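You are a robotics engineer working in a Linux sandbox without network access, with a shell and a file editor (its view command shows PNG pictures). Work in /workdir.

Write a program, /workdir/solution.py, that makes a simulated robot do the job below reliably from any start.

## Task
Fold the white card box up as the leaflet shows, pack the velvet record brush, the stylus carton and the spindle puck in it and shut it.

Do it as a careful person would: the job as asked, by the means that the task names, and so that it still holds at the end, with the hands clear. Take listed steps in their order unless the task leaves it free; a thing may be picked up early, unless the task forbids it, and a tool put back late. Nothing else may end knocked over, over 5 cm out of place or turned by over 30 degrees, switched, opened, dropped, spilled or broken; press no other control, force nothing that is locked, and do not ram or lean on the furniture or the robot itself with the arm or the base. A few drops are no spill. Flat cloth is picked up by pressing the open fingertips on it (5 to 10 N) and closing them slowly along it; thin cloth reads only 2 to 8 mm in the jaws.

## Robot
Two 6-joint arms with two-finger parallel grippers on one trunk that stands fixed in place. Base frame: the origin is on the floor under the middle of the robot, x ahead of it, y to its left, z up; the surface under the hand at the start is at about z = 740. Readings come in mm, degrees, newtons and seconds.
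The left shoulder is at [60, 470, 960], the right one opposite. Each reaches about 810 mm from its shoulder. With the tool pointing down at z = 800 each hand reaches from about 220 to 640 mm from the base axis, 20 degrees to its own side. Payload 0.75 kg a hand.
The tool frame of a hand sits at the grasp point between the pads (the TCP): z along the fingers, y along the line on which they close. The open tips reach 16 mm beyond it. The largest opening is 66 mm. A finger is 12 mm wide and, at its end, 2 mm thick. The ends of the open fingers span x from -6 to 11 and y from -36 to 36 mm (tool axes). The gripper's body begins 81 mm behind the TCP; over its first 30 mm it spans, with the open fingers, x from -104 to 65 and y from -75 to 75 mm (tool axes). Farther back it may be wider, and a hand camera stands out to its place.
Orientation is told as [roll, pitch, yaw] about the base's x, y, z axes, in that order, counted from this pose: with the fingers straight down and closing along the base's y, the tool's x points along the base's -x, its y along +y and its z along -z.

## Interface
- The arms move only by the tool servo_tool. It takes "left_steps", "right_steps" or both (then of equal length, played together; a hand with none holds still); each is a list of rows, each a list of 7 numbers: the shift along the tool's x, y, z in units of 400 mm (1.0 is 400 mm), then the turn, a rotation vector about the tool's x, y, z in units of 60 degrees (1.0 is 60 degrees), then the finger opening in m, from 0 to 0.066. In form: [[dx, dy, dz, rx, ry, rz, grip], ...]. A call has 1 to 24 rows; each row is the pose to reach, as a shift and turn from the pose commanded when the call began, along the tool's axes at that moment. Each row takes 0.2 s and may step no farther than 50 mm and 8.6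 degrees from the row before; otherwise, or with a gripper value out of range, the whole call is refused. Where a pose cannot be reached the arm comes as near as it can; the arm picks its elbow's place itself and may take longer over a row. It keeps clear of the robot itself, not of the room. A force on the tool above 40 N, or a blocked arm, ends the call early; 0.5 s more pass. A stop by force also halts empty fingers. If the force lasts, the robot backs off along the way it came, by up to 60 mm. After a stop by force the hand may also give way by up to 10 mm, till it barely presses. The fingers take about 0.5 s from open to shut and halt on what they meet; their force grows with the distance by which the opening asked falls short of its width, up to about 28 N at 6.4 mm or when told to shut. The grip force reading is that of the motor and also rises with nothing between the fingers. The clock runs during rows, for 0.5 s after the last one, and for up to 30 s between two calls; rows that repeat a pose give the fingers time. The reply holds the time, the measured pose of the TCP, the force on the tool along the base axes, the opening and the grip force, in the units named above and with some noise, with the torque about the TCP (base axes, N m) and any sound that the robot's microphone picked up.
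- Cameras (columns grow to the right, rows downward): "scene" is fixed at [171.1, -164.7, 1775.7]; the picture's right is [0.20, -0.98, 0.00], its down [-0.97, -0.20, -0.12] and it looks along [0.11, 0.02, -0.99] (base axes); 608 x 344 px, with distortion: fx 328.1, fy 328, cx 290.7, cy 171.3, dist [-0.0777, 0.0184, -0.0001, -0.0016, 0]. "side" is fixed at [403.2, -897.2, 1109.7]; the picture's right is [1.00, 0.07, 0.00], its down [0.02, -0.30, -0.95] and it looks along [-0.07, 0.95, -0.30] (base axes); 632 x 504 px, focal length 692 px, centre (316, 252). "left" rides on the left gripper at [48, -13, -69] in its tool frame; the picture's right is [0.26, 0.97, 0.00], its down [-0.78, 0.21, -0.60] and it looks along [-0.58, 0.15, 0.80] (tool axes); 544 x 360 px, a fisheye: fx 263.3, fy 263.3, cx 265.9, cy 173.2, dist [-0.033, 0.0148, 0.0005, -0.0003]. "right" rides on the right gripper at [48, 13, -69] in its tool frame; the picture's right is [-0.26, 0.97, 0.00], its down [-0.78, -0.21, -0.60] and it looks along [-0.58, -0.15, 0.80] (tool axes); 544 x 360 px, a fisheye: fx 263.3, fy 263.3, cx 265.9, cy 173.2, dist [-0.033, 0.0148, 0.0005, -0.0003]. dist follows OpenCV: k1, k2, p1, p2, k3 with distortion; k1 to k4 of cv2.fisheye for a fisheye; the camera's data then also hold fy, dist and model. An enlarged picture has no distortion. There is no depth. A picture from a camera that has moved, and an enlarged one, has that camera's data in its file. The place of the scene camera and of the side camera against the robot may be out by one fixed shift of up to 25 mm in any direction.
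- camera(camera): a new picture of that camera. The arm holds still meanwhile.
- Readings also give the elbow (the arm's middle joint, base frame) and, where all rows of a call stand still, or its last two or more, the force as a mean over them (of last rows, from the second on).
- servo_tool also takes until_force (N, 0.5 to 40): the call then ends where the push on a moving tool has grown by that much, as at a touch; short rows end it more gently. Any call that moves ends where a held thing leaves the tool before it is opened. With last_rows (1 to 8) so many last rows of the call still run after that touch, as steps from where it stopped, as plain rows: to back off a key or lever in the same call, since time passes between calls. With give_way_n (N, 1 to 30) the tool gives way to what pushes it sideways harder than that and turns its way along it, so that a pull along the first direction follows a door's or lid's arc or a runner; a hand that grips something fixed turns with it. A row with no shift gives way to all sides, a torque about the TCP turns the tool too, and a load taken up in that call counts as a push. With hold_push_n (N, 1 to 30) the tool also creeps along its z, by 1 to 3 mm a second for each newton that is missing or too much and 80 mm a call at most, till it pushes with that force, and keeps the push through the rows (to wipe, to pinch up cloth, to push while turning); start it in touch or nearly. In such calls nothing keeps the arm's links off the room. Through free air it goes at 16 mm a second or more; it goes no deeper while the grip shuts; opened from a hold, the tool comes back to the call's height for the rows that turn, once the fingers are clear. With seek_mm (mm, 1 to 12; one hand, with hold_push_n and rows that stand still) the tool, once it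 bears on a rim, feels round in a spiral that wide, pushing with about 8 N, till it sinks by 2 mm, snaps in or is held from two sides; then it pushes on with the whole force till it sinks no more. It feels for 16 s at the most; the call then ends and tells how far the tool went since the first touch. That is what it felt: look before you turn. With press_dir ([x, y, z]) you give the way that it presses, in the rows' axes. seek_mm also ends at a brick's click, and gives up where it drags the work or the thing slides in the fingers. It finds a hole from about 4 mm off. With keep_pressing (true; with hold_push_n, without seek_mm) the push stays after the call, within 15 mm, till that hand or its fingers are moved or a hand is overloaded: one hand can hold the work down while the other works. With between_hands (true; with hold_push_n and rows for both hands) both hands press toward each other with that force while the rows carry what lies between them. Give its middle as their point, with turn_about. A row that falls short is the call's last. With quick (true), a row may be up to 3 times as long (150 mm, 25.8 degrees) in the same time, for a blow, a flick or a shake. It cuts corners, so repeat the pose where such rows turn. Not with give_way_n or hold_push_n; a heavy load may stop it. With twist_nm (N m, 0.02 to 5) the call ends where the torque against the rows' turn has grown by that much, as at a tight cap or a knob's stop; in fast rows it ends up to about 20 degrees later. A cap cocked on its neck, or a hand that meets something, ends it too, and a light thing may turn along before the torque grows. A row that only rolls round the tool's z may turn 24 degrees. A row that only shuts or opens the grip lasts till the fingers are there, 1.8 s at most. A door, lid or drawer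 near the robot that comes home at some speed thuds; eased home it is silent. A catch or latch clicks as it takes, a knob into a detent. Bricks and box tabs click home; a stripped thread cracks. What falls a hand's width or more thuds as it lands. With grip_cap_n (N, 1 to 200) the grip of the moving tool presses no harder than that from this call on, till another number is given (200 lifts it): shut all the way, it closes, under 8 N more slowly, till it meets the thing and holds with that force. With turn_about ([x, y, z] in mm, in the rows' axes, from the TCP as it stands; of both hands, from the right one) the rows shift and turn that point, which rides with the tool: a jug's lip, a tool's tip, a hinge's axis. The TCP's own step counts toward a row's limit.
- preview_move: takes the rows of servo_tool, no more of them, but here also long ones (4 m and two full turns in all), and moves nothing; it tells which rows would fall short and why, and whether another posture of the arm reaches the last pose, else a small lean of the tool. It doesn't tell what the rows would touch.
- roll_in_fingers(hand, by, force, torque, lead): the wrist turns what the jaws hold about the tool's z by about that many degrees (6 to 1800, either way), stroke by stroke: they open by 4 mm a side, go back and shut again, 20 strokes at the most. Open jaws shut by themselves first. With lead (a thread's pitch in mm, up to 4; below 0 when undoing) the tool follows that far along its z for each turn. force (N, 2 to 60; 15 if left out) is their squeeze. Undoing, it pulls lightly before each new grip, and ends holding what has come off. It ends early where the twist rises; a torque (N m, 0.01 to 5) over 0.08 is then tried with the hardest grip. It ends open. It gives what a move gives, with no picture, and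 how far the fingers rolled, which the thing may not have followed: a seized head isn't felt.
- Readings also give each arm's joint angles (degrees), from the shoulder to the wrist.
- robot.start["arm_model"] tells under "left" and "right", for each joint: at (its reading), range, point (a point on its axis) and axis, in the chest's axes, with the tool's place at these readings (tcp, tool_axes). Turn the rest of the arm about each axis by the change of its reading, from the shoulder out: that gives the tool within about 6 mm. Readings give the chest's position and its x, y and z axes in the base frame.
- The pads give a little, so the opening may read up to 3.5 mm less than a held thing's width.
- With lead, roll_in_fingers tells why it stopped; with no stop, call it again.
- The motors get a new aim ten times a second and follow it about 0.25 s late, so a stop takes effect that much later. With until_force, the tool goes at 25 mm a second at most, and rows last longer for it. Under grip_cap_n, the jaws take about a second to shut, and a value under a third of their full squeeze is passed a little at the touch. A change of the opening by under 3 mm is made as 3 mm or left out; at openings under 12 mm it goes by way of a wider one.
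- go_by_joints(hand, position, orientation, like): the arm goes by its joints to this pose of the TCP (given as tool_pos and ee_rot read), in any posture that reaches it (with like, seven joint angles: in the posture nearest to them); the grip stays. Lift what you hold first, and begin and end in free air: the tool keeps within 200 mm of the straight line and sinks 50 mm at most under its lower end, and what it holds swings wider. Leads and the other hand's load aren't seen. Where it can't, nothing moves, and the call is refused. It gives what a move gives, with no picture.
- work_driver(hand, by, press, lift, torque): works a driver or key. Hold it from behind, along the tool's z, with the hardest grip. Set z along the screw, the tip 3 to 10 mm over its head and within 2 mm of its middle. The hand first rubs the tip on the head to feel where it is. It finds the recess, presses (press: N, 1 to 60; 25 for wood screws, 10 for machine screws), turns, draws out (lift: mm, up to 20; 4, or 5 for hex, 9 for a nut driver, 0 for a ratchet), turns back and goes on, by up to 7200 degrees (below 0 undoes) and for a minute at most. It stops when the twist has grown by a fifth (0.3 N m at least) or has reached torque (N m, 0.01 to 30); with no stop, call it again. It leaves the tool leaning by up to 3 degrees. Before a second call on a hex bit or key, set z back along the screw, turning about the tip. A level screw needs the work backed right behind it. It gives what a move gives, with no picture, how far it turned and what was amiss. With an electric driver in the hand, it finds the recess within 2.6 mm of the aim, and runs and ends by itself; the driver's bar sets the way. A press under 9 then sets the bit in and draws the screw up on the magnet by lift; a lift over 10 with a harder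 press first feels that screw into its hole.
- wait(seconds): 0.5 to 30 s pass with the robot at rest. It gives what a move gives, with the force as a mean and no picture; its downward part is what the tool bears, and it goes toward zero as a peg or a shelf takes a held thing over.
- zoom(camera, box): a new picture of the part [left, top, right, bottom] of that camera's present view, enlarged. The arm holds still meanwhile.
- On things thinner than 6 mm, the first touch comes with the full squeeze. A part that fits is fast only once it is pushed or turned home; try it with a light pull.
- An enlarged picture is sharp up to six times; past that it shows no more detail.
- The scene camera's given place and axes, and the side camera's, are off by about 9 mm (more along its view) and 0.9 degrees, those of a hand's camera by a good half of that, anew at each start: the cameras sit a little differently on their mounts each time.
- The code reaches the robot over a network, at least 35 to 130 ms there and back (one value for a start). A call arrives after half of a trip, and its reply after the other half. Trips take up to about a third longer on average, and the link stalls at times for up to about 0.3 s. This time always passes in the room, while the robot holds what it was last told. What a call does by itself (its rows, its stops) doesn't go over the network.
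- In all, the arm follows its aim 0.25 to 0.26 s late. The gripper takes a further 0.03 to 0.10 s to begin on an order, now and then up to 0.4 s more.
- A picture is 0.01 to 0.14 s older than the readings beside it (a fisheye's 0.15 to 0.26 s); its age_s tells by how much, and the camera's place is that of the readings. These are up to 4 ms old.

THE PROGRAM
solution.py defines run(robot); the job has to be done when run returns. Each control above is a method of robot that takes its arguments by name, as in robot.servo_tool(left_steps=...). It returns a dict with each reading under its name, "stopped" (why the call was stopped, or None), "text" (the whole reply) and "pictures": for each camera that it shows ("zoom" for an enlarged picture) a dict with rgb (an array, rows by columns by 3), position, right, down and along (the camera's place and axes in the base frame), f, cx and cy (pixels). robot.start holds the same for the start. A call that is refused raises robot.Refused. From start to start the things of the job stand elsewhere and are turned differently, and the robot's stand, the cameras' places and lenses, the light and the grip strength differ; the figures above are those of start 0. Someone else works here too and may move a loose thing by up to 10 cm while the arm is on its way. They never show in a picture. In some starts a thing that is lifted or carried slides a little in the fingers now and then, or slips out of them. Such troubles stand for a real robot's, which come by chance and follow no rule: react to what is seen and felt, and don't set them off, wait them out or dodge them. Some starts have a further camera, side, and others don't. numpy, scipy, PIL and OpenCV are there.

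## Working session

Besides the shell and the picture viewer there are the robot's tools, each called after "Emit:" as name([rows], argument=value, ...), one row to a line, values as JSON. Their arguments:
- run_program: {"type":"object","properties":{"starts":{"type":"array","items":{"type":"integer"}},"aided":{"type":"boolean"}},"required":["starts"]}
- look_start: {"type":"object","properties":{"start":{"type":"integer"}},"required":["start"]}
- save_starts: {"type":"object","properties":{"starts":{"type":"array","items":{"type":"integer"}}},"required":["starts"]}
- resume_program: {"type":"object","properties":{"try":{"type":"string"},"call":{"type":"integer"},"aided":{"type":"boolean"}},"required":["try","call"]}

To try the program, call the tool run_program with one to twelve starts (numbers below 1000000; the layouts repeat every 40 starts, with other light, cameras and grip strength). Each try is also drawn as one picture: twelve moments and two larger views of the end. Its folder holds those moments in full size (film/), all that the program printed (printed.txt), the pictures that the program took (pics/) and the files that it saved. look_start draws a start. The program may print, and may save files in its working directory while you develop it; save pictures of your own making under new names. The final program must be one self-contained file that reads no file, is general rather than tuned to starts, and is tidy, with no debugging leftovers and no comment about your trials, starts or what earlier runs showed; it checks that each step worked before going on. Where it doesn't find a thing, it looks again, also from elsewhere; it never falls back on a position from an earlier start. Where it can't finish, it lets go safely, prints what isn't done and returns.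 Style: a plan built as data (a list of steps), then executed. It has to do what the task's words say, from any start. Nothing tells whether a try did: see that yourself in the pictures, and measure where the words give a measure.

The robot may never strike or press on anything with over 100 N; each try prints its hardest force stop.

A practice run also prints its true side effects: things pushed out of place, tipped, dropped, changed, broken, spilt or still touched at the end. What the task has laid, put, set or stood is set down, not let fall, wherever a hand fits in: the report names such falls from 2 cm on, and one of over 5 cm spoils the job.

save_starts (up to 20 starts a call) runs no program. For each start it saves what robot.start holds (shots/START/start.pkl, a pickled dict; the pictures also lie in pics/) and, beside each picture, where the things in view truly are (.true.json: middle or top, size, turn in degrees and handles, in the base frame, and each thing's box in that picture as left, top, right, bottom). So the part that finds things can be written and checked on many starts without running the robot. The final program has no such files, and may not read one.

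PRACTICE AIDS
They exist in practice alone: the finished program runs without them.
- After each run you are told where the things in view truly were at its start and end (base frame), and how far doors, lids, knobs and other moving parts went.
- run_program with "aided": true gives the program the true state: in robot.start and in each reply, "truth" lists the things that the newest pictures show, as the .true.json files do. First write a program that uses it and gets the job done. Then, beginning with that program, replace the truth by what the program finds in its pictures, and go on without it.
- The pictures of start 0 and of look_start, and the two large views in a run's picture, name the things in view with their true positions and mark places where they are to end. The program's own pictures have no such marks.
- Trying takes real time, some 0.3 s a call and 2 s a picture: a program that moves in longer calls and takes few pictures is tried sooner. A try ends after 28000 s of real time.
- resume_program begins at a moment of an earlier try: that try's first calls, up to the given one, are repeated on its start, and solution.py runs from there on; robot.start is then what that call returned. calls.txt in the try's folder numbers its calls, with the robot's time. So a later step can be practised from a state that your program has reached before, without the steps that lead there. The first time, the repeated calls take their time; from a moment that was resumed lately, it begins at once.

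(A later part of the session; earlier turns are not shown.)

```bash
cd /workdir && cat src/a_head.py src/b_arm.py src/c_box.py
```

```text
"""Folds the white card box, packs the brush, the carton and the puck into it and shuts it.

Lengths are in mm, angles in degrees and forces in newtons. The box frame has its origin on the table
under the middle of the box's floor, x toward the right side wall and y toward the lid.
"""
import re
from collections import Counter
from contextlib import suppress
from copy import deepcopy
from dataclasses import dataclass, replace
from functools import cached_property
from itertools import product

import cv2
import numpy as np
from scipy.linalg import block_diag
from scipy.spatial.transform import Rotation

HANDS = ("left", "right")
TABLE = 740.0
X, Y, Z = np.eye(3)


class Trouble(Exception):
    """A step that could not be done."""


class NoGrip(Trouble):
    """An item that lies where the fingers cannot take it."""


# ---------------------------------------------------------------- geometry

def unit(v):
    v = np.asarray(v, float)
    return v / (np.linalg.norm(v, axis=-1, keepdims=True) + 1e-12)


def cosd(a):
    return np.cos(np.radians(a))


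def sind(a):
    return np.sin(np.radians(a))


def wrap(a, period=360.0):
    return (a + period / 2) % period - period / 2


def Rx(a):
    c, s = cosd(a), sind(a)
    return np.array([[1, 0, 0], [0, c, -s], [0, s, c]])


def Ry(a):
    c, s = cosd(a), sind(a)
    return np.array([[c, 0, s], [0, 1, 0], [-s, 0, c]])


def Rz(a):
    c, s = cosd(a), sind(a)
    return np.array([[c, -s, 0], [s, c, 0], [0, 0, 1]])


def turn(vector):
    """Rotation matrix of a rotation vector in degrees."""
    return cv2.Rodrigues(np.radians(np.asarray(vector, float)))[0]


def turn_of(R):
    """Rotation vector, in degrees, of a rotation matrix."""
    return np.degrees(Rotation.from_matrix(R).as_rotvec())


@dataclass
class Frame:
    origin: np.ndarray
    axes: np.ndarray

    def __call__(self, *point):
        """Base coordinates of a point, or of an array of points, given in this frame."""
        return np.asarray(point[0] if len(point) == 1 else point, float) @ self.axes.T + self.origin

    def local(self, point):
        return (np.asarray(point, float) - self.origin) @ self.axes

    def child(self, origin, axes):
        return Frame(self(origin), self.axes @ axes)


def on_table(x, y, yaw):
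    return Frame(np.array([x, y, TABLE]), Rz(yaw))


# ---------------------------------------------------------------- the arms

SHOULDER = {"left": np.array([60.0, 470, 960]), "right": np.array([60.0, -470, 960])}
JOINT_SIGN = {"left": np.array([-1.0, 1, 1, -1, 1, -1]), "right": np.ones(6)}
UPPER_ARM, FOREARM, WRIST, ELBOW_BEND = 305.9, 300.0, 199.7, 11.2
JOINT_RANGE = np.array([[-175, 175], [-104, 70], [2, 178], [-175, 175], [-105, 126], [-175, 175.0]])
STIFFNESS = np.array([2.6, 4, 6, 2.7, 2.4, 2])      # N m per degree
DOWN = np.diag([-1.0, 1, -1])                       # the tool at roll, pitch and yaw zero
FLANGE = Ry(90)
TIP = np.array([3.5, 0, 17])                        # middle of the fingers' ends, tool frame
TIP_HALF_WIDTH = 5.0
WIDE = 66.0
REACH = 598.0                                       # of the wrist from the shoulder
MOST_LEAN = 75.5                                    # of the upper arm
PLATE_FRONT, PLATE_BOTTOM, PLATE_TOP = 180.0, 783.0, 833.0      # the plate that carries the arms
HAND_BODY = np.array([(x, side * y, z) for side in (1, -1) for x, y, z in
                      [(20, 75, -81), (-20, 75, -81), (-104, 30, -81), (-125, 30, -130), (68, 30, -62)]], float)


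def chain(hand, q):
    """Tool position, tool axes, and a point and the axis of each joint."""
    q = np.asarray(q, float) * JOINT_SIGN[hand]
    shoulder = SHOULDER[hand]
    upper = Rz(q[0]) @ Ry(q[1] + ELBOW_BEND)
    elbow = shoulder + upper[:, 2] * UPPER_ARM
    fore = upper @ Ry(q[2] - ELBOW_BEND - 90)
    wrist = elbow + fore[:, 0] * FOREARM
    rolled = fore @ Rx(q[3])
    bent = rolled @ Ry(q[4])
    R = bent @ Rx(q[5]) @ FLANGE
    points = np.array([shoulder, shoulder, elbow, wrist, wrist, wrist])
    axes = np.array([Z, upper[:, 1], upper[:, 1], fore[:, 0], rolled[:, 1], bent[:, 0]])
    return wrist + R[:, 2] * WRIST, R, points, axes * JOINT_SIGN[hand][:, None]


def forward(hand, q):
    return Frame(*chain(hand, q)[:2])


def arm_lean(w):
    """How far the upper arm leans forward when the wrist lies at w from the shoulder."""
    d = np.linalg.norm(w, axis=-1)
    return np.degrees(np.arccos(w[..., 2] / d)
                      - np.arccos(np.minimum((UPPER_ARM ** 2 + d * d - FOREARM ** 2) / (2 * UPPER_ARM * d), 1)))


def inverse(hand, position, R, flipped=False):
    """Joint angles, elbow up, that bring the tool to this pose, or None."""
    w = position - R[:, 2] * WRIST - SHOULDER[hand]
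    d = np.linalg.norm(w)
    if not 60 < d < UPPER_ARM + FOREARM - 1:
        return None
    waist, lean = np.degrees(np.arctan2(w[1], w[0])), arm_lean(w)
    bend = 180 - np.degrees(np.arccos((UPPER_ARM ** 2 + FOREARM ** 2 - d * d) / (2 * UPPER_ARM * FOREARM)))
    M = (Rz(waist) @ Ry(lean + bend - 90)).T @ R @ FLANGE.T
    s = -1 if flipped else 1
    wrist = np.degrees([np.arctan2(s * M[1, 0], -s * M[2, 0]), s * np.arccos(np.clip(M[0, 0], -1, 1)),
                        np.arctan2(s * M[0, 1], s * M[0, 2])])
    return np.r_[waist, lean - ELBOW_BEND, bend + ELBOW_BEND, wrist] * JOINT_SIGN[hand]


def joint_torques(hand, q, point, force):
    """Torques (N m) with which the joints exert a force at a point."""
    _, _, points, axes = chain(hand, q)
    return np.cross(axes, point - points) @ force / 1000


def own_weight(hand, q):
    """Torques (N m) that the arm's weight puts on its joints."""
    _, R, points, axes = chain(hand, q)
    shoulder, elbow, wrist = points[1:4]
    torques = np.zeros(6)
    for at, mass, joints in (((shoulder + elbow) / 2, 0.8, 2), ((elbow + wrist) / 2, 0.7, 3),
                             (wrist + R[:, 2] * 80, 0.9, 6)):
        torques[:joints] -= 9.81e-3 * mass * np.cross(axes, at - points)[:joints, 2]
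    return torques


class Slack:
    """How far each soft joint trails its command, by friction and by sag; learnt from free moves."""

    def __init__(self):
        self.terms = np.array([[0.16, 0, 0, 0], [0.55, 0.095, -0.19, 0], [0.25, 0.08, -0.13, 0],
                               [0.2, 0.1, -0.3, 0], [0.26, 0.1, -0.35, 0], [0.18, 0, 0, 0]])
        spread = np.array([[0.04, 0, 0, 0.03], [0.1, 0.015, 0.02, 0.1], [0.07, 0.015, 0.08, 0.15],
                           [0.03, 0.05, 0.1, 0.03], [0.04, 0.05, 0.1, 0.04], [0.03, 0, 0, 0.02]])
        self.doubt = [np.diag(row ** 2) for row in spread]

    @staticmethod
    def causes(way, weight, load):
        return np.c_[way, way * abs(load), weight, np.ones(6)]

    def __call__(self, way, weight, load):
        return (self.terms * self.causes(way, weight, load)).sum(1)

    def learn(self, joints, way, weight, trail):
        causes = self.causes(way, weight, weight)
        for j in joints:
            gain = self.doubt[j] @ causes[j] / (causes[j] @ self.doubt[j] @ causes[j] + 0.2 ** 2)
            self.terms[j] += gain * np.clip(trail[j] - self.terms[j] @ causes[j], -0.8, 0.8)
            self.doubt[j] -= np.outer(gain, causes[j] @ self.doubt[j])


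@dataclass
class Aim:
    """Where a hand is to be.

    point is where the end of one finger (finger: +1 or -1 along the tool's y) or the middle between
    them (0) is to lie, corner which of its corners (+1 or -1 along the tool's x; 0: its middle).
    span is the distance between the fingers, grip the opening asked for, push the force to exert.
    """
    point: np.ndarray
    axes: np.ndarray
    span: float = 0.0
    finger: float = 0.0
    corner: float = 0.0
    grip: float = None
    push: tuple = (0.0, 0.0, 0.0)

    @property
    def offset(self):
        return TIP + [self.corner * TIP_HALF_WIDTH, self.finger * self.span / 2, 0]

    @property
    def tool(self):
        return Frame(self.point - self.axes @ self.offset, self.axes)

    @property
    def wrist(self):
        return self.tool(0, 0, -WRIST)

    @property
    def opening(self):
        return self.span if self.grip is None else self.grip

    @property
    def hull(self):
        """The outermost points of the hand."""
        tips = [TIP + [0, side * (self.span / 2 + 1.3), 0] for side in (1, -1)]
        return self.tool(np.vstack([tips, HAND_BODY]))

    def gap(self, points):
        """How far the nearest of some points lies outside the hand."""
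        x, y, z = self.tool.local(points).T
        y, back = abs(y), TIP[2] - z
        fingers = [-back, back - 98, self.span / 2 - y, 0.9 * (y - self.span / 2 - 1.3 - 0.45 * back),
                   x - np.minimum(8.5 + 0.31 * back, 28), np.maximum(-1.5 - 0.58 * back, -38) - x]
        rail = [98 - back, y - 75, abs(x) - 30]
        block = [98 - back, y - 45, x - 65, -125 - x]
        camera = [72 - back, y - 35, abs(x - 50) - 22]
        return min(np.max(part, axis=0).min(initial=999) for part in (fingers, rail, block, camera))

    def moved(self, shift, **changes):
        return replace(self, point=self.point + shift, **changes)

    def seen_as(self, other):
        """The same pose, told by the point of the hand that the other aim uses."""
        same = replace(self, finger=other.finger, corner=other.corner)
        return replace(same, point=self.tool(same.offset))

    def toward(self, other, t):
        start = self.seen_as(other)

        def mix(a, b):
            return np.asarray(a) * (1 - t) + np.asarray(b) * t

        return replace(other, point=mix(start.point, other.point), span=mix(self.span, other.span),
                       axes=self.axes @ turn(turn_of(self.axes.T @ other.axes) * t),
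                       grip=mix(self.opening, other.opening), push=mix(self.push, other.push))


class Arm:
    """One arm: its readings, its calibration and what it was last told."""

    def __init__(self, hand, reply):
        self.hand = hand
        self.offsets = np.zeros(6)      # true joint angles less the readings
        self.mount = np.zeros(6)        # shift and turn of the hand's camera from its nominal place
        self.slack = Slack()
        self.bias = np.zeros(6)         # what the slack misses at this place
        self.way = np.zeros(6)          # the way each joint last moved
        self.lead = np.zeros(6)         # how far the command runs ahead to exert a push
        self.adrift = True              # whether the commanded pose is known only roughly
        self.read(reply)
        self.aim, self.goal, self.sent = self.now(), self.q, self.q

    def read(self, reply):
        hand = self.hand
        coarse = np.array(reply[hand + "_joint angles"], float)[[0, 1, 3, 4, 5, 6]]
        R = Rotation.from_euler("xyz", reply[hand + "_ee_rot"], degrees=True).as_matrix() @ DOWN
        fine = inverse(hand, np.array(reply[hand + "_tool_pos"], float), R, coarse[4] < 0)
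        self.q = coarse if fine is None or abs(fine - coarse).max() > 2 else fine
        self.force = np.array(reply[hand + "_wrist_force"], float)
        self.opening = reply[hand + "_opening"]
        self.squeeze = reply[hand + "_finger_force"]

    def halted(self):
        """Take it that the robot has told the arm to stay where it is."""
        weight = own_weight(self.hand, self.q)
        self.sent, self.adrift = self.q + 0.7 * self.slack(np.zeros(6), weight, weight), True

    def rebase(self):
        """Take the measured pose as the aim."""
        self.goal = self.q.copy()
        self.lead, self.way, self.bias = np.zeros((3, 6))
        self.aim = replace(self.now(), grip=self.aim.opening)

    @property
    def tool(self):
        return forward(self.hand, self.q + self.offsets)

    def now(self, like=None):
        """The measured pose as an aim."""
        aim = Aim(self.tool(TIP), self.tool.axes, self.opening)
        return aim if like is None else aim.seen_as(like)

    def solve(self, aim):
        """Joint readings at which the hand is at the aim, or None."""
        q = inverse(self.hand, aim.tool.origin, aim.axes)
        if q is None:
            return None
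        q = q - self.offsets
        return q if ((q > JOINT_RANGE[:, 0] + 4) & (q < JOINT_RANGE[:, 1] - 4)).all() else None

    def command(self, q, aim):
        """Joint angles to ask for so that the soft joints come to rest at q and exert the aim's push."""
        effort = joint_torques(self.hand, q + self.offsets, aim.point, np.asarray(aim.push))
        lead, weight = effort / STIFFNESS, own_weight(self.hand, q)
        self.way = np.clip(self.way + (q + lead - self.goal - self.lead) / 0.12, -1, 1)
        self.goal, self.lead, self.aim = q, lead, aim
        return q + lead + self.slack(self.way, weight, weight - effort) - self.bias

    def adopt(self):
        """Take the place where the hand has come to rest as its aim, and leave the command as it is."""
        self.aim = replace(self.now(self.aim), span=self.aim.span, grip=self.aim.grip, push=self.aim.push)
        self.bias += self.q - self.goal
        self.goal = self.q.copy()

    def line(self, aims, step, swing, start=None):
        """Straight stretches through the aims, as (joint angles, aim) for each row."""
        path, last = [], start or self.aim
        for aim in aims:
            n = max(np.linalg.norm(aim.point - last.seen_as(aim).point) / step,
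                    np.linalg.norm(turn_of(last.axes.T @ aim.axes)) / swing,
                    np.linalg.norm(np.subtract(aim.push, last.push)) / 6, abs(aim.span - last.span) / 14, 1)
            n = int(np.ceil(n - 1e-6))
            path += [last.toward(aim, i / n) for i in range(1, n)] + [aim]
            last = aim
        path = [(self.solve(aim), aim) for aim in path]
        if any(q is None for q, _ in path):
            raise Trouble(f"the {self.hand} hand does not reach {aims[-1].point.round()}")
        return path

    def sweep(self, start, aim):
        """Like line(), but straight in the joints' angles."""
        first, last = self.solve(start), self.solve(aim)
        if first is None or last is None:
            raise Trouble(f"the {self.hand} hand does not reach {aim.point.round()}")
        n = int(np.ceil(max(abs(last - first) @ [1 / 4.5, 1 / 4.5, 1 / 7.5, 1 / 14, 1 / 14, 1 / 14], 1)))
        return [(first + (last - first) * i / n, aim) for i in range(1, n + 1)]

    def lifted(self, aim, height):
        """The aim raised to at least this height, and drawn in as far as the arm's reach asks."""
        aim = aim.moved(Z * max(height - aim.point[2], 0), push=np.zeros(3))
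        wrist = aim.wrist - SHOULDER[self.hand]
        return aim.moved(-unit(wrist) * max(np.linalg.norm(wrist) - REACH - 2, 0))

    def rows(self, path):
        """Commanded joint angles and openings for a path, in steps that a row may take."""
        out, last = [], self.sent
        for q, aim in path:
            q = self.command(q, aim)
            a, b = forward(self.hand, last), forward(self.hand, q)
            n = int(max(np.linalg.norm(b.origin - a.origin) / 42,
                        np.linalg.norm(turn_of(a.axes.T @ b.axes)) / 7.5)) + 1
            out += [(last + (q - last) * i / n, aim.opening) for i in range(1, n + 1)]
            last = q
        return out

    def steps(self, rows):
        """Rows as servo_tool takes them: shifts and turns from the pose last commanded."""
        start, steps = forward(self.hand, self.sent), []
        for self.sent, opening in rows:
            tool = forward(self.hand, self.sent)
            steps.append([*start.local(tool.origin) / 400, *turn_of(start.axes.T @ tool.axes) / 60,
                          np.clip(opening, 0, WIDE) / 1000])
        return np.array(steps).tolist()


class Arms:
    """Moves the two arms along aims."""

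    def __init__(self, robot):
        self.robot = robot
        self.arm = {hand: Arm(hand, robot.start) for hand in HANDS}
        self.heard = ""

    def __getitem__(self, hand):
        return self.arm[hand]

    def take(self, reply):
        self.heard += str(reply.get("heard", ""))
        for arm in self.arm.values():
            arm.read(reply)

    def wait(self, seconds):
        self.take(self.robot.wait(seconds=seconds))

    def anchor(self, hand):
        """Command an absolute pose close by, from which the relative rows can be reckoned."""
        arm = self.arm[hand]
        tool = forward(hand, arm.q)
        position = tool.origin + 4 * unit(SHOULDER[hand] - tool.origin)
        angles = Rotation.from_matrix(tool.axes @ DOWN).as_euler("xyz", degrees=True)
        self.take(self.robot.go_by_joints(hand=hand, position=position.tolist(), orientation=angles.tolist()))
        arm.rebase()
        arm.sent = inverse(hand, position, tool.axes, arm.q[4] < 0)
        arm.adrift = False

    def play(self, paths, rest=1, carrying=False, **options):
        """Run the hands' paths, stretched to the same length, and rest for some rows at their ends.

        The robot halts both hands when card slips from between the fingers; unless they carry something, they go on.
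        """
        count = max(map(len, paths.values()))
        rows = {hand: self.arm[hand].rows([path[i * len(path) // count] for i in range(count)] + path[-1:] * rest)
                for hand, path in paths.items()}
        count, first, halts = max(map(len, rows.values())), 0, 0
        while first < count:
            last = min(first + 24, count)
            steps = {hand + "_steps": self.arm[hand].steps([own[min(i, len(own) - 1)] for i in range(first, last)])
                     for hand, own in rows.items()}
            reply = self.robot.servo_tool(**steps, **options)
            self.take(reply)
            fault = reply["stopped"] or next((key for key in reply if "out of reach" in key), None)
            if not fault:
                first, options = last, {}
                continue
            slip = re.search(r"row (\d+).*left the tool", fault)
            halts += 1
            for hand, arm in self.arm.items():
                if any(arm.aim.push):
                    rows.setdefault(hand, [(arm.sent, arm.aim.opening)])
                arm.halted()
            if carrying or not slip or halts > 3:
                for arm in self.arm.values():
                    arm.rebase()
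                raise Trouble(fault)
            first, options = max(first + int(slip[1]) - 2, 0), {}

    def move(self, hand, *aims, step=25.0, swing=6.0, **options):
        self.play({hand: self.arm[hand].line(aims, step, swing)}, **options)

    def move_both(self, aims, step, **options):
        """Straight moves of the hands, each through its own aims, that begin and end together."""
        self.play({hand: self.arm[hand].line(own, step, 3.0) for hand, own in aims.items()}, **options)

    def stay(self, hand, rows=2, **options):
        arm = self.arm[hand]
        self.play({hand: [(arm.goal, arm.aim)]}, rows - 1, **options)

    def fly(self, hand, path):
        """A long move through free air, from which the joints' slack is learnt."""
        arm = self.arm[hand]
        arm.bias[:] = 0
        before = path[-2][0] if len(path) > 1 else arm.goal
        self.play({hand: path}, 2)
        if not arm.adrift:
            moving = np.flatnonzero(abs(arm.goal - before) > 0.12)
            arm.slack.learn(moving, arm.way, own_weight(hand, arm.q), arm.sent - arm.q)

    def settle(self, hand):
        """Nudge the joints if the hand has come to rest well off its aim."""
        arm = self.arm[hand]
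        for _ in range(2):
            if np.linalg.norm((arm.tool(TIP) - arm.aim.tool(TIP)) * [1, 1, 0.7]) < 2.5:
                return
            error = arm.goal - arm.q
            off = abs(error) > [0.06, 0.06, 0.08, 0.15, 0.15, 0.3]
            arm.bias -= np.where(off, error, 0) * np.where(np.sign(error) != np.sign(arm.way), 0.5, 0.8)
            arm.way = np.where(off, np.sign(error), arm.way)
            self.stay(hand)


# ---------------------------------------------------------------- the box

CARD = 3.0
WALL_TOP = 56.3                                     # height of the rolled front wall


@dataclass
class Panel:
    """A panel of the flat blank: its parent, the middle of its crease, the way it points from there."""
    parent: str
    crease: tuple
    heading: float
    outline: list

    @cached_property
    def flat(self):
        """Frame of the crease on the flat blank: x across the panel, y along the crease, z to the inside."""
        return Frame(np.array([*self.crease, CARD / 2]), Rz(self.heading))

    @cached_property
    def corners(self):
        return self.flat.local([(x, y, CARD / 2) for x, y in self.outline])

    @cached_property
    def length(self):
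        return self.corners[:, 0].max()


def mirrored(outline, sx=-1, sy=1):
    return [(sx * x, sy * y) for x, y in outline][::sx * sy]


def both_halves(outline):
    return outline + mirrored(outline)


SIDE = [(86.6, -79.1), (140, -79.1), (140, 79.1), (86.6, 79.1)]
EAR = [(89.8, 78.2), (137.8, 78.2), (137.8, 119), (127.7, 138.6), (89.8, 138.6)]
TAB = [(32, -196.5), (62.5, -196.5), (65, -193.4), (29.5, -193.4)]
WING = [(82, 141.5), (92, 143.5), (101, 150), (109, 159), (118, 173.5), (127.3, 191), (127.3, 264.3), (82, 281.4)]
PANELS = {
    "floor": Panel(None, (0, 0), 0, both_halves([(86.6, -81.6), (86.6, 81.6)])),
    "right side": Panel("floor", (86.6, 0), 0, SIDE),
    "left side": Panel("floor", (-86.6, 0), 180, mirrored(SIDE)),
    "right back ear": Panel("right side", (113.8, 78.2), 90, EAR),
    "left back ear": Panel("left side", (-113.8, 78.2), 90, mirrored(EAR)),
    "right front ear": Panel("right side", (113.8, -78.2), -90, mirrored(EAR, 1, -1)),
    "left front ear": Panel("left side", (-113.8, -78.2), -90, mirrored(EAR, -1, -1)),
    "front wall": Panel("floor", (0, -81.6), -90, both_halves([(88, -134.8), (88, -81.6)])),
    "wall top": Panel("front wall", (0, -134.8), -90, both_halves([(84.2, -141.4), (84.2, -134.8)])),
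    "inner wall": Panel("wall top", (0, -141.4), -90, both_halves([(81.2, -193.4), (84, -141.4)])),
    "right tab": Panel("inner wall", (47, -193.4), -90, TAB),
    "left tab": Panel("inner wall", (-47, -193.4), -90, mirrored(TAB)),
    "back wall": Panel("floor", (0, 81.6), 90, both_halves([(87, 81.6), (87, 134.6)])),
    "lid": Panel("back wall", (0, 134.6), 90, both_halves([(82.3, 134.6), (82.3, 288.8)])),
    "right wing": Panel("lid", (82, 228), 0, WING),
    "left wing": Panel("lid", (-82, 228), 180, mirrored(WING)),
    "flap": Panel("lid", (0, 288.8), 90, both_halves([(77.3, 288.8), (65.8, 333.4)])),
}
CREASES = [name for name, panel in PANELS.items() if panel.parent and not name.endswith("tab")]


def carried_by(*names):
    """These panels and all that hang on them."""
    found = []
    for name, panel in PANELS.items():
        if name in names or panel.parent in found:
            found.append(name)
    return found


class Solid:
    """A panel as a convex slab with white faces and dark cut edges, and points along its rims."""

    def __init__(self, name):
        panel = PANELS[name]
        creases = [other.flat for other in PANELS.values() if other.parent == name] + [panel.flat] * bool(panel.parent)
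        normals, limits, white, rims = [Z, -Z], [CARD / 2] * 2, [True] * 2, []
        for a, b in zip(panel.corners, np.roll(panel.corners, -1, 0)):
            along, length = unit(b - a), np.linalg.norm(b - a)
            folded = any(abs(crease.local(panel.flat((a + b) / 2))[0]) < 1.2 for crease in creases)
            normals.append(np.cross(along, Z))
            limits.append(normals[-1] @ a)
            white.append(folded)
            for s in np.linspace(3, length - 3, int(length / 6) * (length > 8)):
                rims += [[*(a + along * s + Z * z), *along, 0.9 if folded else 0.4] for z in (CARD / 2, -CARD / 2)]
        self.normals, self.limits, self.white, self.rims = map(np.array, (normals, limits, white, rims))

    def strike(self, origin, rays):
        """How far each ray goes before it meets the slab, and whether it meets white card there."""
        slope = rays @ self.normals.T
        far = (self.limits - self.normals @ origin) / np.where(slope == 0, 1e-12, slope)
        entry = np.where(slope < 0, far, -np.inf)
        meets = (entry.max(1) < np.where(slope >= 0, far, np.inf).min(1)) & (entry.max(1) > 0)
        return np.where(meets, entry.max(1), np.inf), self.white[entry.argmax(1)]


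SOLIDS = {name: Solid(name) for name in PANELS}


class Box:
    """The box at a place (x, y, yaw) with its creases folded by the given angles."""

    def __init__(self, place=(0, 0, 0), angle=()):
        self.place = np.array(place, float)
        self.angle = {**dict.fromkeys(PANELS, 0.0), **dict(angle)}
        self.frame = on_table(*place)
        self.panels = {}

    def folded(self, angle):
        return Box(self.place, {**self.angle, **angle})

    def moved(self, place):
        return Box(place, self.angle)

    def crease(self, name):
        """Frame of a panel's crease, with x where the panel would lie if it were not folded."""
        panel = PANELS[name]
        if not panel.parent:
            return self.frame.child(panel.flat.origin, panel.flat.axes)
        parent = PANELS[panel.parent].flat
        return self.panel(panel.parent).child(parent.local(panel.flat.origin), parent.axes.T @ panel.flat.axes)

    def panel(self, name):
        if name not in self.panels:
            self.panels[name] = self.crease(name).child(np.zeros(3), Ry(-self.angle[name]))
        return self.panels[name]

    def corners(self):
        return np.vstack([self.panel(name)(panel.corners) for name, panel in PANELS.items()])

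    def rims(self):
        return np.vstack([self.panel(name)(solid.rims[::2, :3]) for name, solid in SOLIDS.items()])

    def strike(self, origin, rays):
        """How far each ray goes before it meets the box, and whether it meets white card there."""
        nearest, white = np.full(len(rays), np.inf), np.zeros(len(rays), bool)
        for name, solid in SOLIDS.items():
            far, pale = solid.strike(self.panel(name).local(origin), rays @ self.panel(name).axes)
            white = np.where(far < nearest, pale, white)
            nearest = np.minimum(far, nearest)
        return nearest, white
```

```bash
cd /workdir && cat src/i_fold.py
```

```text
# ---------------------------------------------------------------- folding with one hand

SET_SHARE = 0.63                    # how much of a further bend a crease keeps
PRESS = 20.0


def rim_in_hand(length, angle, inset, roll):
    """Where a panel's rim lies from the inner finger's end: across the jaws and up along them."""
    rim = np.array([length * cosd(angle) + inset, length * sind(angle) - CARD / 2])
    return rim @ [cosd(roll), sind(roll)], rim @ [-sind(roll), cosd(roll)]


def span_at(length, angle, inset, roll):
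    """The span at which the outer finger holds a panel at this angle."""
    if angle - roll > 90:
        return (CARD / 2 * (1 + cosd(angle)) + inset * sind(angle)) / sind(angle - roll)
    across, up = rim_in_hand(length, angle, inset, roll)
    return across + CARD / 2 * sind(angle - roll) - 0.07 * max(up, 0)


@dataclass
class Pinch(Step):
    """Fold a panel up stroke by stroke, far beyond the angle at which it is to rest.

    The inner finger holds the card down beside the crease. The outer one sticks to the panel's rim
    and takes it along while the hand rolls over the inner finger's end.
    """
    name: str
    rest: float                     # the least angle at which it is to rest
    bend: float                     # how far a stroke bends it at the most
    squeeze: float = None           # how far a last squeeze bends it, where the strokes are not enough
    deep: float = 44.0              # how far from the crease the inner finger stands for that
    flip: int = 1
    along: float = 0.0
    station: tuple = MAIN_STATION
    hand = "left"
    inset = 40.0

    @property
    def title(self):
        return f"fold the {self.name}"

    @property
    def length(self):
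        return PANELS[self.name].length

    @property
    def ranges(self):
        return [{self.name: (0, 104)}] + [{ear: (-44, 8)} for ear in carried_by(self.name)[1:]]

    def angle(self, box):
        return max(box.angle[self.name], 0)

    def aim(self, crease, inset, z, roll, span, **rest):
        axes = crease.axes @ Ry(-roll) @ Rz(-90 * self.flip) @ DOWN
        return Aim(crease(-inset, self.along, z), axes, span, -self.flip, **rest)

    def poses(self, box):
        crease = box.crease(self.name)
        stages = [(4, 1.5, -2.7, WIDE), (4, 60, 0, WIDE), (4, 1.5, 30, WIDE)] + [(self.deep, 1.5, 45, 16)] * (self.bend > 90)
        return [(self.hand, self.aim(crease, *stage)) for stage in stages]

    def done(self, job):
        return self.angle(job.box) >= job.enough(self.name, self.rest)

    def do(self, job):
        hand, more = self.hand, 0.0
        for _ in range(9):
            bring(job, self)
            job.watch(other(hand))
            job.approach(hand, self.aim(job.box.crease(self.name), min(self.inset, 20), 0, 0, WIDE), other(hand))
            squeezing, last = self.squeeze and self.angle(job.box) > 68, False
            try:
                if squeezing:
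                    last = self.press_over(job, min(self.squeeze + more, self.squeeze + 6))
                else:
                    last = self.stroke(job, self.bend + more) and not self.squeeze
            except Trouble as trouble:
                print(f"A stroke on the {self.name} broke off: {trouble}")
            job.bends[self.name] += last
            for _ in range(3):
                with suppress(Trouble):
                    self.come_off(job)
                    break
            job.hover(hand, job.arms[hand].aim)
            job.look(*HANDS, ranges=self.ranges[:None if squeezing else 1])
            if self.done(job):
                return
            more += last * min((self.rest + 2 - self.angle(job.box)) / SET_SHARE, 8)

    def set_on(self, job, deepest, roll):
        """Set the open hand astride the panel and press. Returns the crease as the hand has found it, and the inset."""
        angle, crease = self.angle(job.box), Box(job.box.place).crease(self.name)
        inset = min(WIDE - self.length * cosd(angle) - CARD / 2 * sind(angle) - 4.3, deepest)
        job.press(self.hand, self.aim(crease, inset, CARD / 2, roll, WIDE), PRESS)
        u, along, z = crease.local(job.arms[self.hand].aim.point)
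        return crease.child((0, along - self.along, z), np.eye(3)), -u

    def come_off(self, job):
        """Open the fingers and bring them upright before they rise: rolled, even open ones hold the card's corner."""
        arm = job.arms[self.hand]
        level = self.aim(Box(job.box.place).crease(self.name), 0, 0, 0, WIDE)
        held = replace(arm.aim.seen_as(level), span=arm.opening, grip=None, push=0.4 * np.array(arm.aim.push))
        opening = [replace(held, span=span) for span in np.arange(held.span, WIDE + 6, 6).clip(0, WIDE)]
        eased = replace(opening[-1], push=np.zeros(3))
        upright = replace(level, point=np.r_[held.point[:2], TABLE + CARD + 8])
        job.arms.move(self.hand, *opening, rest=0)
        job.arms.move(self.hand, eased, eased.toward(upright, 0.15).moved(3 * Z), upright, grip_cap_n=200)
        arm.bias[:] = 0

    def stroke(self, job, goal):
        """Returns whether the stroke was to reach the goal."""
        arms, hand, length, start = job.arms, self.hand, self.length, self.angle(job.box)
        first, last, cap, short = (-2.7, 30, 10, 8) if start < 8 else (0, 45, 7, 5)
        crease, inset = self.set_on(job, self.inset, first)
        push, up = crease.axes @ [-2, 0, -PRESS], rim_in_hand(length, start, inset, first)[1]
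        path = []
        for roll in np.linspace(first, last, int((last - first) / 2.9) + 1):
            angle = roll + np.degrees(np.arcsin(min((up + inset * sind(roll) + CARD / 2 * cosd(roll)) / length, 0.9999)))
            span = span_at(length, angle, inset, roll)
            path.append(self.aim(crease, inset, 1.2 * sind(roll), roll, span, grip=span - short,
                                 push=push - 0.7 * cap * sind(roll) * Z))
            if angle > goal:
                break
        arms.move(hand, path[0], rest=3, grip_cap_n=cap)
        arms.move(hand, *path[1:], rest=0)
        if inset > 19 and goal > max(angle, 125) and span > span_at(length, goal - 6, inset, roll):
            spans = np.linspace(span, span_at(length, goal, inset, roll), int(span / 5) + 2)[1:]
            arms.move(hand, *(self.aim(crease, inset, 1.2 * sind(roll), roll, s, grip=s - 4, push=push) for s in spans),
                      rest=13, grip_cap_n=16)
            angle = goal
        return angle >= goal

    def press_over(self, job, goal):
        """Lean the outer finger on the upright panel and squeeze it down."""
        arms, hand = job.arms, self.hand
        crease, inset = self.set_on(job, self.deep, 0)

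        def rolled(span, inward=2, **rest):
            return self.aim(crease, inset, 1.2 * sind(45), 45, span, push=crease.axes @ [-inward, 0, -PRESS], **rest)

        half_way, end = (span_at(self.length, angle, inset, 45) for angle in (136, goal))
        arms.move(hand, rolled(WIDE), swing=4)
        arms.move(hand, *map(rolled, np.linspace(WIDE, half_way, 8)[1:]), rest=2)
        spans = end + 2 + (half_way - end - 2) * 0.75 ** np.arange(1, 12)
        arms.move(hand, *(rolled(span, 3, grip=end) for span in spans), grip_cap_n=20)
        arms.wait(9)
        return True


@dataclass
class Curl(Pinch):
    """Bend the front wall's far end up a little, so that a finger gets under it."""
    hand = "right"
    inset = 3.5
    ranges = [{"wall top": (0, 15), "inner wall": (0, 18)}]

    def angle(self, box):
        return max(box.angle["wall top"] + box.angle["inner wall"], 0)


# ---------------------------------------------------------------- folding with both hands

def hold_down(job, hand, where, force=16.0, flat=True):
    """Keep the box still with a fingertip at the aim that where(box) gives."""
    job.approach(hand, where(job.box), other(hand), height=120)
    job.press(hand, where(job.box), force, flat)


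@dataclass
class Ear(Step):
    """Turn an ear in while the other hand holds the card down: first swept round, then squeezed against its side."""
    name: str
    rest: float                     # the least angle at which it is to rest
    bend: float
    station = MAIN_STATION

    def __post_init__(self):
        self.title, self.ranges = f"turn the {self.name} in", [{self.name: (-44, 104)}]
        self.sx, self.sy = np.sign(PANELS[self.name].crease)
        self.hand = "left" if self.sy > 0 else "right"

    def holder(self, box):
        y, heading = (-115, 80) if self.sy > 0 else (45, -80)
        return fingertip(box.frame(0, y, CARD), box.frame.axes @ Rz(heading) @ Ry(-22) @ DOWN)

    def aim(self, box, angle, finger, radius=38.0, span=WIDE, squeezing=False):
        """The inner (1) or the outer finger (-1) on the ear's outside; squeezing, the outer one backs the side wall."""
        x, y = 87 - radius * sind(angle) + 1.5 * cosd(angle), 78.2 + radius * cosd(angle) + 1.5 * sind(angle)
        axes = box.frame.axes @ Rx(-20 * self.sy) @ Rz(90 * self.sy) @ DOWN
        return Aim(box.frame(self.sx * x, self.sy * y, 11), axes, span - x * squeezing, finger * self.sx * self.sy, 1)

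    def poses(self, box):
        aims = [self.aim(box, -53, -1, 50), self.aim(box, 95, -1), self.aim(box, 20, 1, 42), self.aim(box, 125, 1),
                self.aim(box, self.bend, 1, span=88.5, squeezing=True)]
        return [(self.hand, aim) for aim in aims] + [(other(self.hand), self.holder(box))]

    def done(self, job):
        return job.box.angle[self.name] >= job.enough(self.name, self.rest)

    def do(self, job):
        hand, bend = self.hand, self.bend
        job.watch(hand)
        hold_down(job, other(hand), self.holder)
        job.approach(hand, self.aim(job.box, 0, -1))
        for _ in range(5):
            start = job.box.angle[self.name]
            squeezed = start > 35
            if squeezed:
                self.squeeze(job, bend)
            else:
                self.sweep(job)
            job.bends[self.name] += squeezed
            job.hover(hand, job.arms[hand].aim)
            job.look(hand, ranges=[{self.name: (start - 8, 104)}])
            if self.done(job):
                break
            bend = min(bend + squeezed * (self.rest + 3 - job.box.angle[self.name]) / SET_SHARE, 170)
        job.let_go(other(hand))

    def sweep(self, job):
        box, start = job.box, min(job.box.angle[self.name], 0)
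        job.travel(self.hand, self.aim(box, start - 22, -1, 50))
        job.arms.move(self.hand, *(self.aim(box, angle, -1) for angle in np.linspace(start, 95, 7)), step=8)
        job.arms.move(self.hand, *(self.aim(box, angle, -1) for angle in (70, 45, 22)), step=12)

    def squeeze(self, job, bend):
        arms, hand, box, start = job.arms, self.hand, job.box, job.box.angle[self.name]

        def between(angle, side):
            return self.aim(box, angle, 1, span=side, squeezing=True)

        job.travel(hand, self.aim(box, start - 27, 1, 42))
        arms.settle(hand)
        arms.move(hand, *(self.aim(box, angle, 1) for angle in np.linspace(start, 125, 5)), step=8)
        arms.move(hand, *(between(125, side) for side in np.linspace(114, 90, 4)))
        arms.move(hand, *(between(angle, 88.5) for angle in np.linspace(125, bend, 6)[1:]), step=4, rest=10, grip_cap_n=14)
        arms.move(hand, *(between(angle, 90) for angle in (145, 130, 115, 100)),
                  self.aim(box, 85, 1), self.aim(box, 66, 1), step=10, grip_cap_n=200)


class FrontWall(Step):
    """Raise the front wall, roll its far end over the ears and squeeze it home until the tabs click."""

    title = "roll the front wall over the ears"
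    station = MAIN_STATION
    ranges = [{"front wall": (0, 93), "wall top": (0, 90)}, {"inner wall": (0, 105), "wall top": (0, 90)}]
    HOME = {"front wall": 89.5, "wall top": 80, "inner wall": 99.5,
            **dict.fromkeys(("right side", "left side", "right front ear", "left front ear"), 89.5)}
    RISE = [(30, 32, 28), (50, 40, 18), (70, 45, 8), (84, 48, 0)]       # wall, curl of its end, lean of the finger
    ROLL = [(-52, 84, 56, 50), (-46, 74, 56, 65), (-42, 64, 56, 80), (-41, 54, 56, 95),
            (-42, 44, 52, 110), (-46, 33, 42, 125), (-51, 24, 34, 140)]  # inner finger's y and z, span, curl

    @staticmethod
    def holder(box):
        return fingertip(box.frame(0, 40, CARD), box.frame.axes @ Rx(-32) @ DOWN)

    @staticmethod
    def shovel(box, wall, curl, lean):
        """The shut fingers behind the wall's curled end, 10 mm past its rim."""
        end, face = box.folded({"front wall": wall, "wall top": 0.3 * curl, "inner wall": 0.7 * curl}).panel("inner wall"), 115 - lean
        if wall + curl < face:
            point = end(52, 0, -CARD / 2) + box.frame.axes @ [0, 10 * cosd(face) - 1.3, -10 * sind(face)]
        else:
            point = end(42, 0, -CARD / 2) - 1.3 * box.frame.axes[:, 1]
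        return Aim(np.maximum(point, [-np.inf, -np.inf, TABLE + 3]), box.frame.axes @ Rx(lean) @ DOWN, finger=1)

    @staticmethod
    def astride(box, y, z, span, lean=0, finger=1, **rest):
        return Aim(box.frame(0, y, z), box.frame.axes @ Rx(lean) @ DOWN, span, finger, **rest)

    def poses(self, box):
        aims = [self.shovel(box, 0, 10, 40).moved(-25 * Y), self.astride(box, -41, 54, 56), self.astride(box, -62, 14, 21, -6)]
        return [("right", aim) for aim in aims] + [("left", self.holder(box))]

    def done(self, job):
        angle = job.box.angle
        return angle["front wall"] > 83 and angle["wall top"] + angle["inner wall"] > 168

    def do(self, job):
        job.watch("right")
        hold_down(job, "left", self.holder)
        job.look("right")
        if job.box.angle["wall top"] + job.box.angle["inner wall"] < 40:
            self.lift(job)
            self.roll_over(job, self.ROLL)
        else:
            self.push_up(job)
            self.roll_over(job, self.ROLL[-2:])
        job.let_go("left")
        if job.arms.heard.count("click") < 2:
            raise Trouble("the tabs have not clicked home")
        for name, angle in self.HOME.items():
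            job.tracker.expect(name, angle, 0.2)
        job.locked.update(self.HOME)
        job.watch(*HANDS)
        job.look(*HANDS)

    def lift(self, job):
        arms, box = job.arms, job.box
        curl = box.angle["wall top"] + box.angle["inner wall"]
        under = self.shovel(box, box.angle["front wall"], curl, 40)
        job.travel("right", under.moved(box.frame.axes @ [0, -12, 3]))
        arms.settle("right")
        rise = [(3, curl + 12, 40), (15, curl + 17, 35), *self.RISE]
        arms.move("right", under, *(self.shovel(box, *stage) for stage in rise), step=6)
        y, z = box.frame.local(arms["right"].aim.point)[1:]
        arms.move("right", *(self.astride(box, y, z, span) for span in np.linspace(0, 56, 10)[1:]))

    def push_up(self, job):
        """Raise a wall whose end is bent well over: the outer finger behind it, the inner one above that end."""
        box, start = job.box, job.box.angle["front wall"]

        def behind(wall, lean=40, span=WIDE):
            y, z = box.frame.local(box.folded({"front wall": wall}).panel("front wall")(42, 0, -3.5))[1:]
            return self.astride(box, y, z, span, lean, -1)

        first = behind(min(start, 80)).moved(box.frame.axes @ [0, -10, 0])
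        job.travel("right", first.moved(-50 * first.axes[:, 2]))
        job.arms.move("right", first, *map(behind, np.linspace(min(start, 80), 89, 5)), step=7)
        job.arms.move("right", *(behind(89, *stage) for stage in ((35, 56), (28, 51), (15, 46), (4, 45))), step=4, swing=3)

    def roll_over(self, job, stages):
        arms, box = job.arms, job.box
        arms.move("right", *(self.astride(box, y, z, span, push=box.frame.axes @ [0, 3 * cosd(curl) * (curl < 120), -3 * sind(curl)])
                             for y, z, span, curl in stages), step=4)
        arms.move("right", self.astride(box, -56, 17, 28, -2), self.astride(box, -62, 14, 21, -6), step=4)
        arms.heard = ""
        arms.move("right", self.astride(box, -83.3, 15, 17, -6, -1, grip=0), rest=3, grip_cap_n=200)
        for lean in (6, -6) * 3:
            if arms.heard.count("click") < 2:
                arms.move("right", self.astride(box, -83.3, 15, arms["right"].opening, lean, -1, grip=0), swing=3, rest=2)
        arms.move("right", self.astride(box, -90, 15, 30, 0, -1), rest=3)
        arms.move("right", arms["right"].aim.moved(80 * Z))
```

```bash
cd /workdir && cat src/f_job.py src/k_plan.py
```

```text
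# ---------------------------------------------------------------- looking and moving about

HOME = {"left": Aim(np.array([330.0, 430, 990]), DOWN, WIDE), "right": Aim(np.array([330.0, -430, 990]), DOWN, WIDE)}
CAMERA = {"left": Frame(np.array([48.0, -13, -69]), unit([-0.52, 0.13, 0.85])),
          "right": Frame(np.array([48.0, 13, -69]), unit([-0.52, -0.13, 0.85]))}
NEAR_BY, FAR_OFF, ANYWHERE = [(18, 6, 3)], [(120, 24, 8), (12, 5, 3)], [(260, 180, 12), (16, 6, 4)]


def other(hand):
    return HANDS[hand == "left"]


def fingertip(point, axes, span=0.0):
    """The fingers with their lowest corner at a point."""
    return Aim(point, axes, span, corner=float(np.clip(-axes[2, 0] * 30, -1, 1)))


def leaning(hand, point, lean):
    """A turn that leans a tool at this point back toward its shoulder."""
    return turn(np.cross(unit((point - SHOULDER[hand]) * [1, 1, 0]), Z) * lean)


def gaze(hand, target, axes, distance):
    """The aim from which the hand's camera has the target between its open fingers."""
    return Aim(target - axes @ (CAMERA[hand].origin + CAMERA[hand].axes * distance - TIP), axes, WIDE)


def lookout(hand, box):
    """Where a hand that has nothing else to do watches the box from."""
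    frame = on_table(*np.clip(box.place, (330, -30, 0), (410, 110, 0)))
    if hand == "right":
        return Aim(frame(0, -270, 150), Rz(90) @ DOWN, WIDE)
    return Aim(frame(0, 310, 245), Rz(-90) @ DOWN, WIDE)


def apart(place, another):
    """By how much two places differ, at about a hand's breadth from their middle."""
    return np.linalg.norm((np.asarray(place) - another) * [1, 1, 1.5])


class Job:
    """The robot with all that it has found out."""

    def __init__(self, robot):
        self.robot = robot
        self.arms = Arms(robot)
        self.tracker = Tracker()
        self.items = make_items()
        self.room = None
        self.calibrated = set()
        self.locked = set()             # creases that the front wall holds fast
        self.bends = Counter()          # how often each crease has been bent as far as the fingers take it

    @property
    def box(self):
        return self.tracker.box

    def enough(self, crease, angle):
        """The angle at which a crease counts as folded: a little less once further bending has not helped."""
        return angle - 2 * np.clip(self.bends[crease] - 1, 0, 2)

    def trust(self, tracker):
        self.tracker = tracker
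        for hand in HANDS:
            self.arms[hand].offsets = tracker.offsets(hand)

    def shoot(self, camera):
        picture = self.robot.camera(camera=camera)["pictures"][camera]
        view = View(camera, picture, self.arms[camera].q if camera in HANDS else None)
        self.tracker.aim_view(view)
        return view

    def match(self, views, ranges, searches, windows=(7, 4, 3, 3)):
        """Fit the box to the views, after ever wider searches for its place. Returns whether it fits.

        Each of the ranges names creases that have moved, with the least and the most that their angles may be.
        """
        moved = carried_by(*(name for group in ranges for name in group))
        for search in searches:
            trial = deepcopy(self.tracker)
            for name in CREASES:
                trial.loosen(name, 1.5 * (abs(self.box.angle[name]) > 4 and name not in self.locked))
            for reach, swing, step in search:
                trial.hunt(views, reach, swing, step, [name for name in PANELS if name not in moved])
            for group in ranges:
                trial.scan(views, group)
            panel, fits = trial.fit(views, windows)
            if fits.sum() >= 45 and fits.mean() > 0.7 and all((fits[panel == name] - 0.45).sum() > -4 for name in moved):
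                self.trust(trial)
                return True
        return False

    def look(self, *hands, ranges=()):
        """Find the box, and the angles of some creases within their ranges, with the hands' cameras."""
        views = [self.shoot(hand) for hand in hands]
        if not self.match(views, ranges, [NEAR_BY, FAR_OFF]):
            raise Trouble("the box is not seen where it should be")
        return views

    def watch(self, *hands):
        for hand in hands:
            self.travel(hand, lookout(hand, self.box))

    def look_again(self, ranges=()):
        """Find the box from the lookouts, if need be after a search of the whole table."""
        self.watch(*HANDS)
        with suppress(Trouble):
            return self.look(*HANDS, ranges=ranges)
        self.go_home()
        self.match([self.shoot("scene")], ranges, [FAR_OFF, ANYWHERE])
        self.watch(*HANDS)
        return self.look(*HANDS, ranges=ranges)

    def obstacles(self, but=None):
        """Points on the box and on the things that lie about."""
        tops = [item.outline() + Z * (item.level + item.size[2])
                for item in self.items if item is not but and item.place is not None]
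        return np.vstack([self.box.rims(), *tops])

    def leeway(self, hand, hull, wrist):
        """How far a hand stays within its reach, off the robot and off the leaflet; also for many poses at once."""
        out = wrist - SHOULDER[hand]
        reach = np.minimum(REACH - np.linalg.norm(out, axis=-1), 3 * (MOST_LEAN - arm_lean(out)))
        plate = np.maximum(hull[..., 0] - PLATE_FRONT, hull[..., 2] - PLATE_TOP) - 25
        pillar = np.linalg.norm((hull - SHOULDER[hand])[..., :2], axis=-1) - 150
        return np.minimum(reach, np.min([plate, pillar, self.room.leaflet_gap(hull) - 8], axis=0).min(-1))

    def possible(self, hand, aim, spare=0.0):
        if self.leeway(hand, aim.hull, aim.wrist) < spare or aim.hull[2:, 2].min() < TABLE + 20:
            return False
        q = self.arms[hand].solve(aim)
        return q is not None and q[4] > 12

    def travel(self, hand, aim):
        """Go up, across and down to an aim in free air, no higher than what stands in the way asks for."""
        arm = self.arms[hand]
        if arm.adrift and arm.tool(TIP)[2] > TABLE + 75:
            self.arms.anchor(hand)
        start = arm.aim.seen_as(aim)
        if np.linalg.norm(start.point - aim.point) + np.linalg.norm(turn_of(start.axes.T @ aim.axes)) < 1:
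            return
        obstacles = self.obstacles() if self.room else np.zeros((0, 3))

        def clear(q):
            tool = forward(hand, q + arm.offsets)
            pose = Aim(tool(TIP), tool.axes, aim.span)
            return (pose.hull[:, 2].min() > TABLE + 30 and pose.gap(obstacles) > 10
                    and (not self.room or self.leeway(hand, pose.hull, pose.wrist) > -8))

        for height in TABLE + np.array([40, 80, 120, 160, 210, 260]):
            up, over = arm.lifted(arm.aim, height), arm.lifted(aim, height)
            across = arm.sweep(up, over)
            if all(clear(q) for q, _ in across):
                down = arm.line([aim], 25, 6, over) if np.linalg.norm(over.point - aim.point) > 1 else []
                return self.arms.fly(hand, arm.line([up], 25, 6) + across + down)
        raise Trouble(f"the {hand} hand finds no way to {aim.point.round()}")

    def go_home(self):
        for hand in HANDS:
            self.travel(hand, HOME[hand])

    def hover(self, hand, aim, height=95.0):
        """Go high over an aim, and open the fingers so that the camera sees past them."""
        self.travel(hand, self.arms[hand].lifted(Aim(aim.tool(TIP), aim.axes, WIDE), TABLE + height))

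    def approach(self, hand, aim, *watchers, height=95.0):
        """Go over an aim, and make sure that the box has stayed where it was."""
        before, start = self.box.place, self.arms[hand].tool.origin
        self.hover(hand, aim, height)
        if np.linalg.norm(self.arms[hand].tool.origin - start) > 45:
            self.look(hand, *watchers)
        if apart(before, self.box.place) > 15:
            raise Trouble("the box has been moved")

    def press(self, hand, aim, force, flat=True):
        """Come straight down on the aim and press there; flat: on card that lies on the table."""
        arms, arm = self.arms, self.arms[hand]
        self.travel(hand, aim.moved(6 * Z))
        arms.settle(hand)
        arms.move(hand, aim, aim.moved(0, push=-force * Z), step=3)
        if abs(arm.now(aim).point[2] - aim.point[2]) > 5:
            raise Trouble(f"the {hand} hand has not come down on what it should press")
        if flat:
            self.tracker.touch(hand, arm.q, aim.offset, aim.point[2])
            self.trust(self.tracker)
        arm.adopt()

    def let_go(self, *hands, shifts=(25 * Z,)):
        """Ease the push of the hands and take them away."""
        eased = {hand: self.arms[hand].aim.moved(0, push=np.zeros(3)) for hand in hands}
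        self.arms.move_both({hand: [aim, *map(aim.moved, shifts)] for hand, aim in eased.items()}, 15)
        for hand in hands:
            self.arms[hand].bias[:] = 0

    def withdraw(self, hand):
        """Whatever a hand was at: open fingers let go and rise, shut ones are drawn back first."""
        arm = self.arms[hand]
        arm.bias[:] = 0
        now = arm.now()
        if now.point[2] < TABLE + 140:
            if now.span < 3:
                aims = [arm.lifted(now.moved(-30 * now.axes[:, 2]), 0)]
            else:
                lower = now.seen_as(replace(now, finger=-np.clip(10 * now.axes[2, 1], -1, 1)))
                aims = [replace(lower, span=min(now.span + 12, WIDE))] * 3
            with suppress(Trouble):
                self.arms.move(hand, *aims, arm.lifted(aims[-1], TABLE + 100), step=12, grip_cap_n=200)

    def recover(self):
        for hand in sorted(HANDS, key=lambda hand: -self.arms[hand].aim.push[2]):
            self.withdraw(hand)


# ---------------------------------------------------------------- steps, and the first of them

class Step:
    """A step of the plan. It is tried until done() holds, with the box where the hands can take up its poses()."""

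    title = ""
    station = None      # where the box lies best for it
    ranges = ()         # the creases that it moves, with the angles at which a try that breaks off may leave them

    def poses(self, box):
        """The poses, as (hand, aim), that the step takes up round a box."""
        return []

    def done(self, job):
        raise NotImplementedError

    def do(self, job):
        raise NotImplementedError


class Survey(Step):
    title = "find the blank, the table's edges and the leaflet"

    def done(self, job):
        return job.room is not None

    def do(self, job):
        job.go_home()
        view = job.shoot("scene")
        job.tracker.expect("place", (380, 110, 0), (300, 300, 90))
        if not job.match([view], (), [ANYWHERE], (12, 7, 4, 3, 3)):
            raise Trouble("the blank is not seen")
        job.tracker.expect("scene", 0, [16] * 3 + [0.8] * 3)
        job.tracker.loosen("place", (22, 22, 1.5))
        job.tracker.aim_view(view)
        job.room = Room(view, job.box)


@dataclass
class Calibrate(Step):
    """Learn the errors of an arm's joints and of its camera from varied views of the flat blank."""
    hand: str

    @property
    def title(self):
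        return f"calibrate the {self.hand} hand"

    def done(self, job):
        return self.hand in job.calibrated

    def options(self, job):
        hand, side, leans = self.hand, 1 if self.hand == "left" else -1, (-30, 0, 30)
        for y, yaw, rx, ry, far in product(30 + side * np.array([0, 130, 260]), range(-135, 136, 45), leans, leans, (250, 330, 430)):
            aim = gaze(hand, job.box.frame(0, y, 0), turn([rx, ry, 0]) @ Rz(yaw) @ DOWN, far)
            steep = (aim.axes @ CAMERA[hand].axes)[2] < -0.6
            free = (aim.hull.min(0) > [PLATE_FRONT + 40, -np.inf, TABLE + 85]).all() and aim.point[1] * side > -150
            if steep and free and job.possible(hand, aim, 20):
                yield job.arms[hand].solve(aim) * [2, 2, 2, 1, 1, 0.4], far, aim

    def do(self, job):
        hand, options, tried, good = self.hand, list(self.options(job)), [], 0

        def worth(option):
            posture, far, aim = option
            if not tried:
                return -abs(far - 330) - 400 * (1 + aim.axes[2, 2]) - 0.3 * np.linalg.norm(aim.point - HOME[hand].point)
            return min(np.linalg.norm(posture - old) for old in tried) - 0.2 * far

        job.go_home()
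        while good < 6 and len(tried) < min(10, len(options)):
            posture, _, aim = max(options, key=worth)
            tried.append(posture)
            with suppress(Trouble):
                job.travel(hand, aim)
                windows = (36, 24, 15, 9, 5, 3, 3) if good < 3 else (12, 7, 4, 3, 3)
                good += job.match([job.shoot(hand)], (), [[], [(120, 18, 8)]], windows)
        job.go_home()
        if good < 3:
            raise Trouble(f"the {hand} hand's camera does not make out the blank")
        job.calibrated.add(hand)


# ---------------------------------------------------------------- the plan

PLAN = [
    Survey(),
    Calibrate("left"),
    Calibrate("right"),
    MakeRoom(),
    Pinch("right side", rest=86, bend=138, squeeze=158, along=45, station=SIDE_STATION),
    Pinch("left side", rest=86, bend=138, squeeze=158, flip=-1, along=-58, station=SIDE_STATION),
    Ear("right front ear", rest=82, bend=158),
    Ear("left front ear", rest=82, bend=158),
    Ear("right back ear", rest=91, bend=167),
    Ear("left back ear", rest=91, bend=167),
    Curl("inner wall", rest=6, bend=60, flip=-1, along=-5),
    FrontWall(),
    Pinch("right wing", rest=86, bend=165, squeeze=163, deep=31),
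    Pinch("left wing", rest=86, bend=165, squeeze=163, deep=31, flip=-1),
    Pinch("flap", rest=50, bend=103),
    BackWall(),
    Pack(0),
    Pack(1),
    Pack(2),
    Shut(),
]
TRIES = 6


def carry_out(job, step):
    """Try a step until it is seen to be done. After a try that fails, let go and find the box again."""
    for attempt in range(TRIES):
        try:
            if attempt:
                job.recover()
                if len(job.calibrated) == len(HANDS):
                    job.look_again(step.ranges)
            if not step.done(job):
                if step.station:
                    bring(job, step)
                step.do(job)
            if step.done(job):
                return True
        except (Trouble, job.robot.Refused) as trouble:
            print(f"While trying to {step.title}: {trouble}")
    return False


def run(robot):
    job = Job(robot)
    job.recover()
    for number, step in enumerate(PLAN):
        if not carry_out(job, step):
            print("Not done: " + "; ".join(later.title for later in PLAN[number:]) + ".")
            break
    else:
        print("The box is folded, packed and shut.")
    with suppress(Trouble, robot.Refused):
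        job.recover()
        job.go_home()
```

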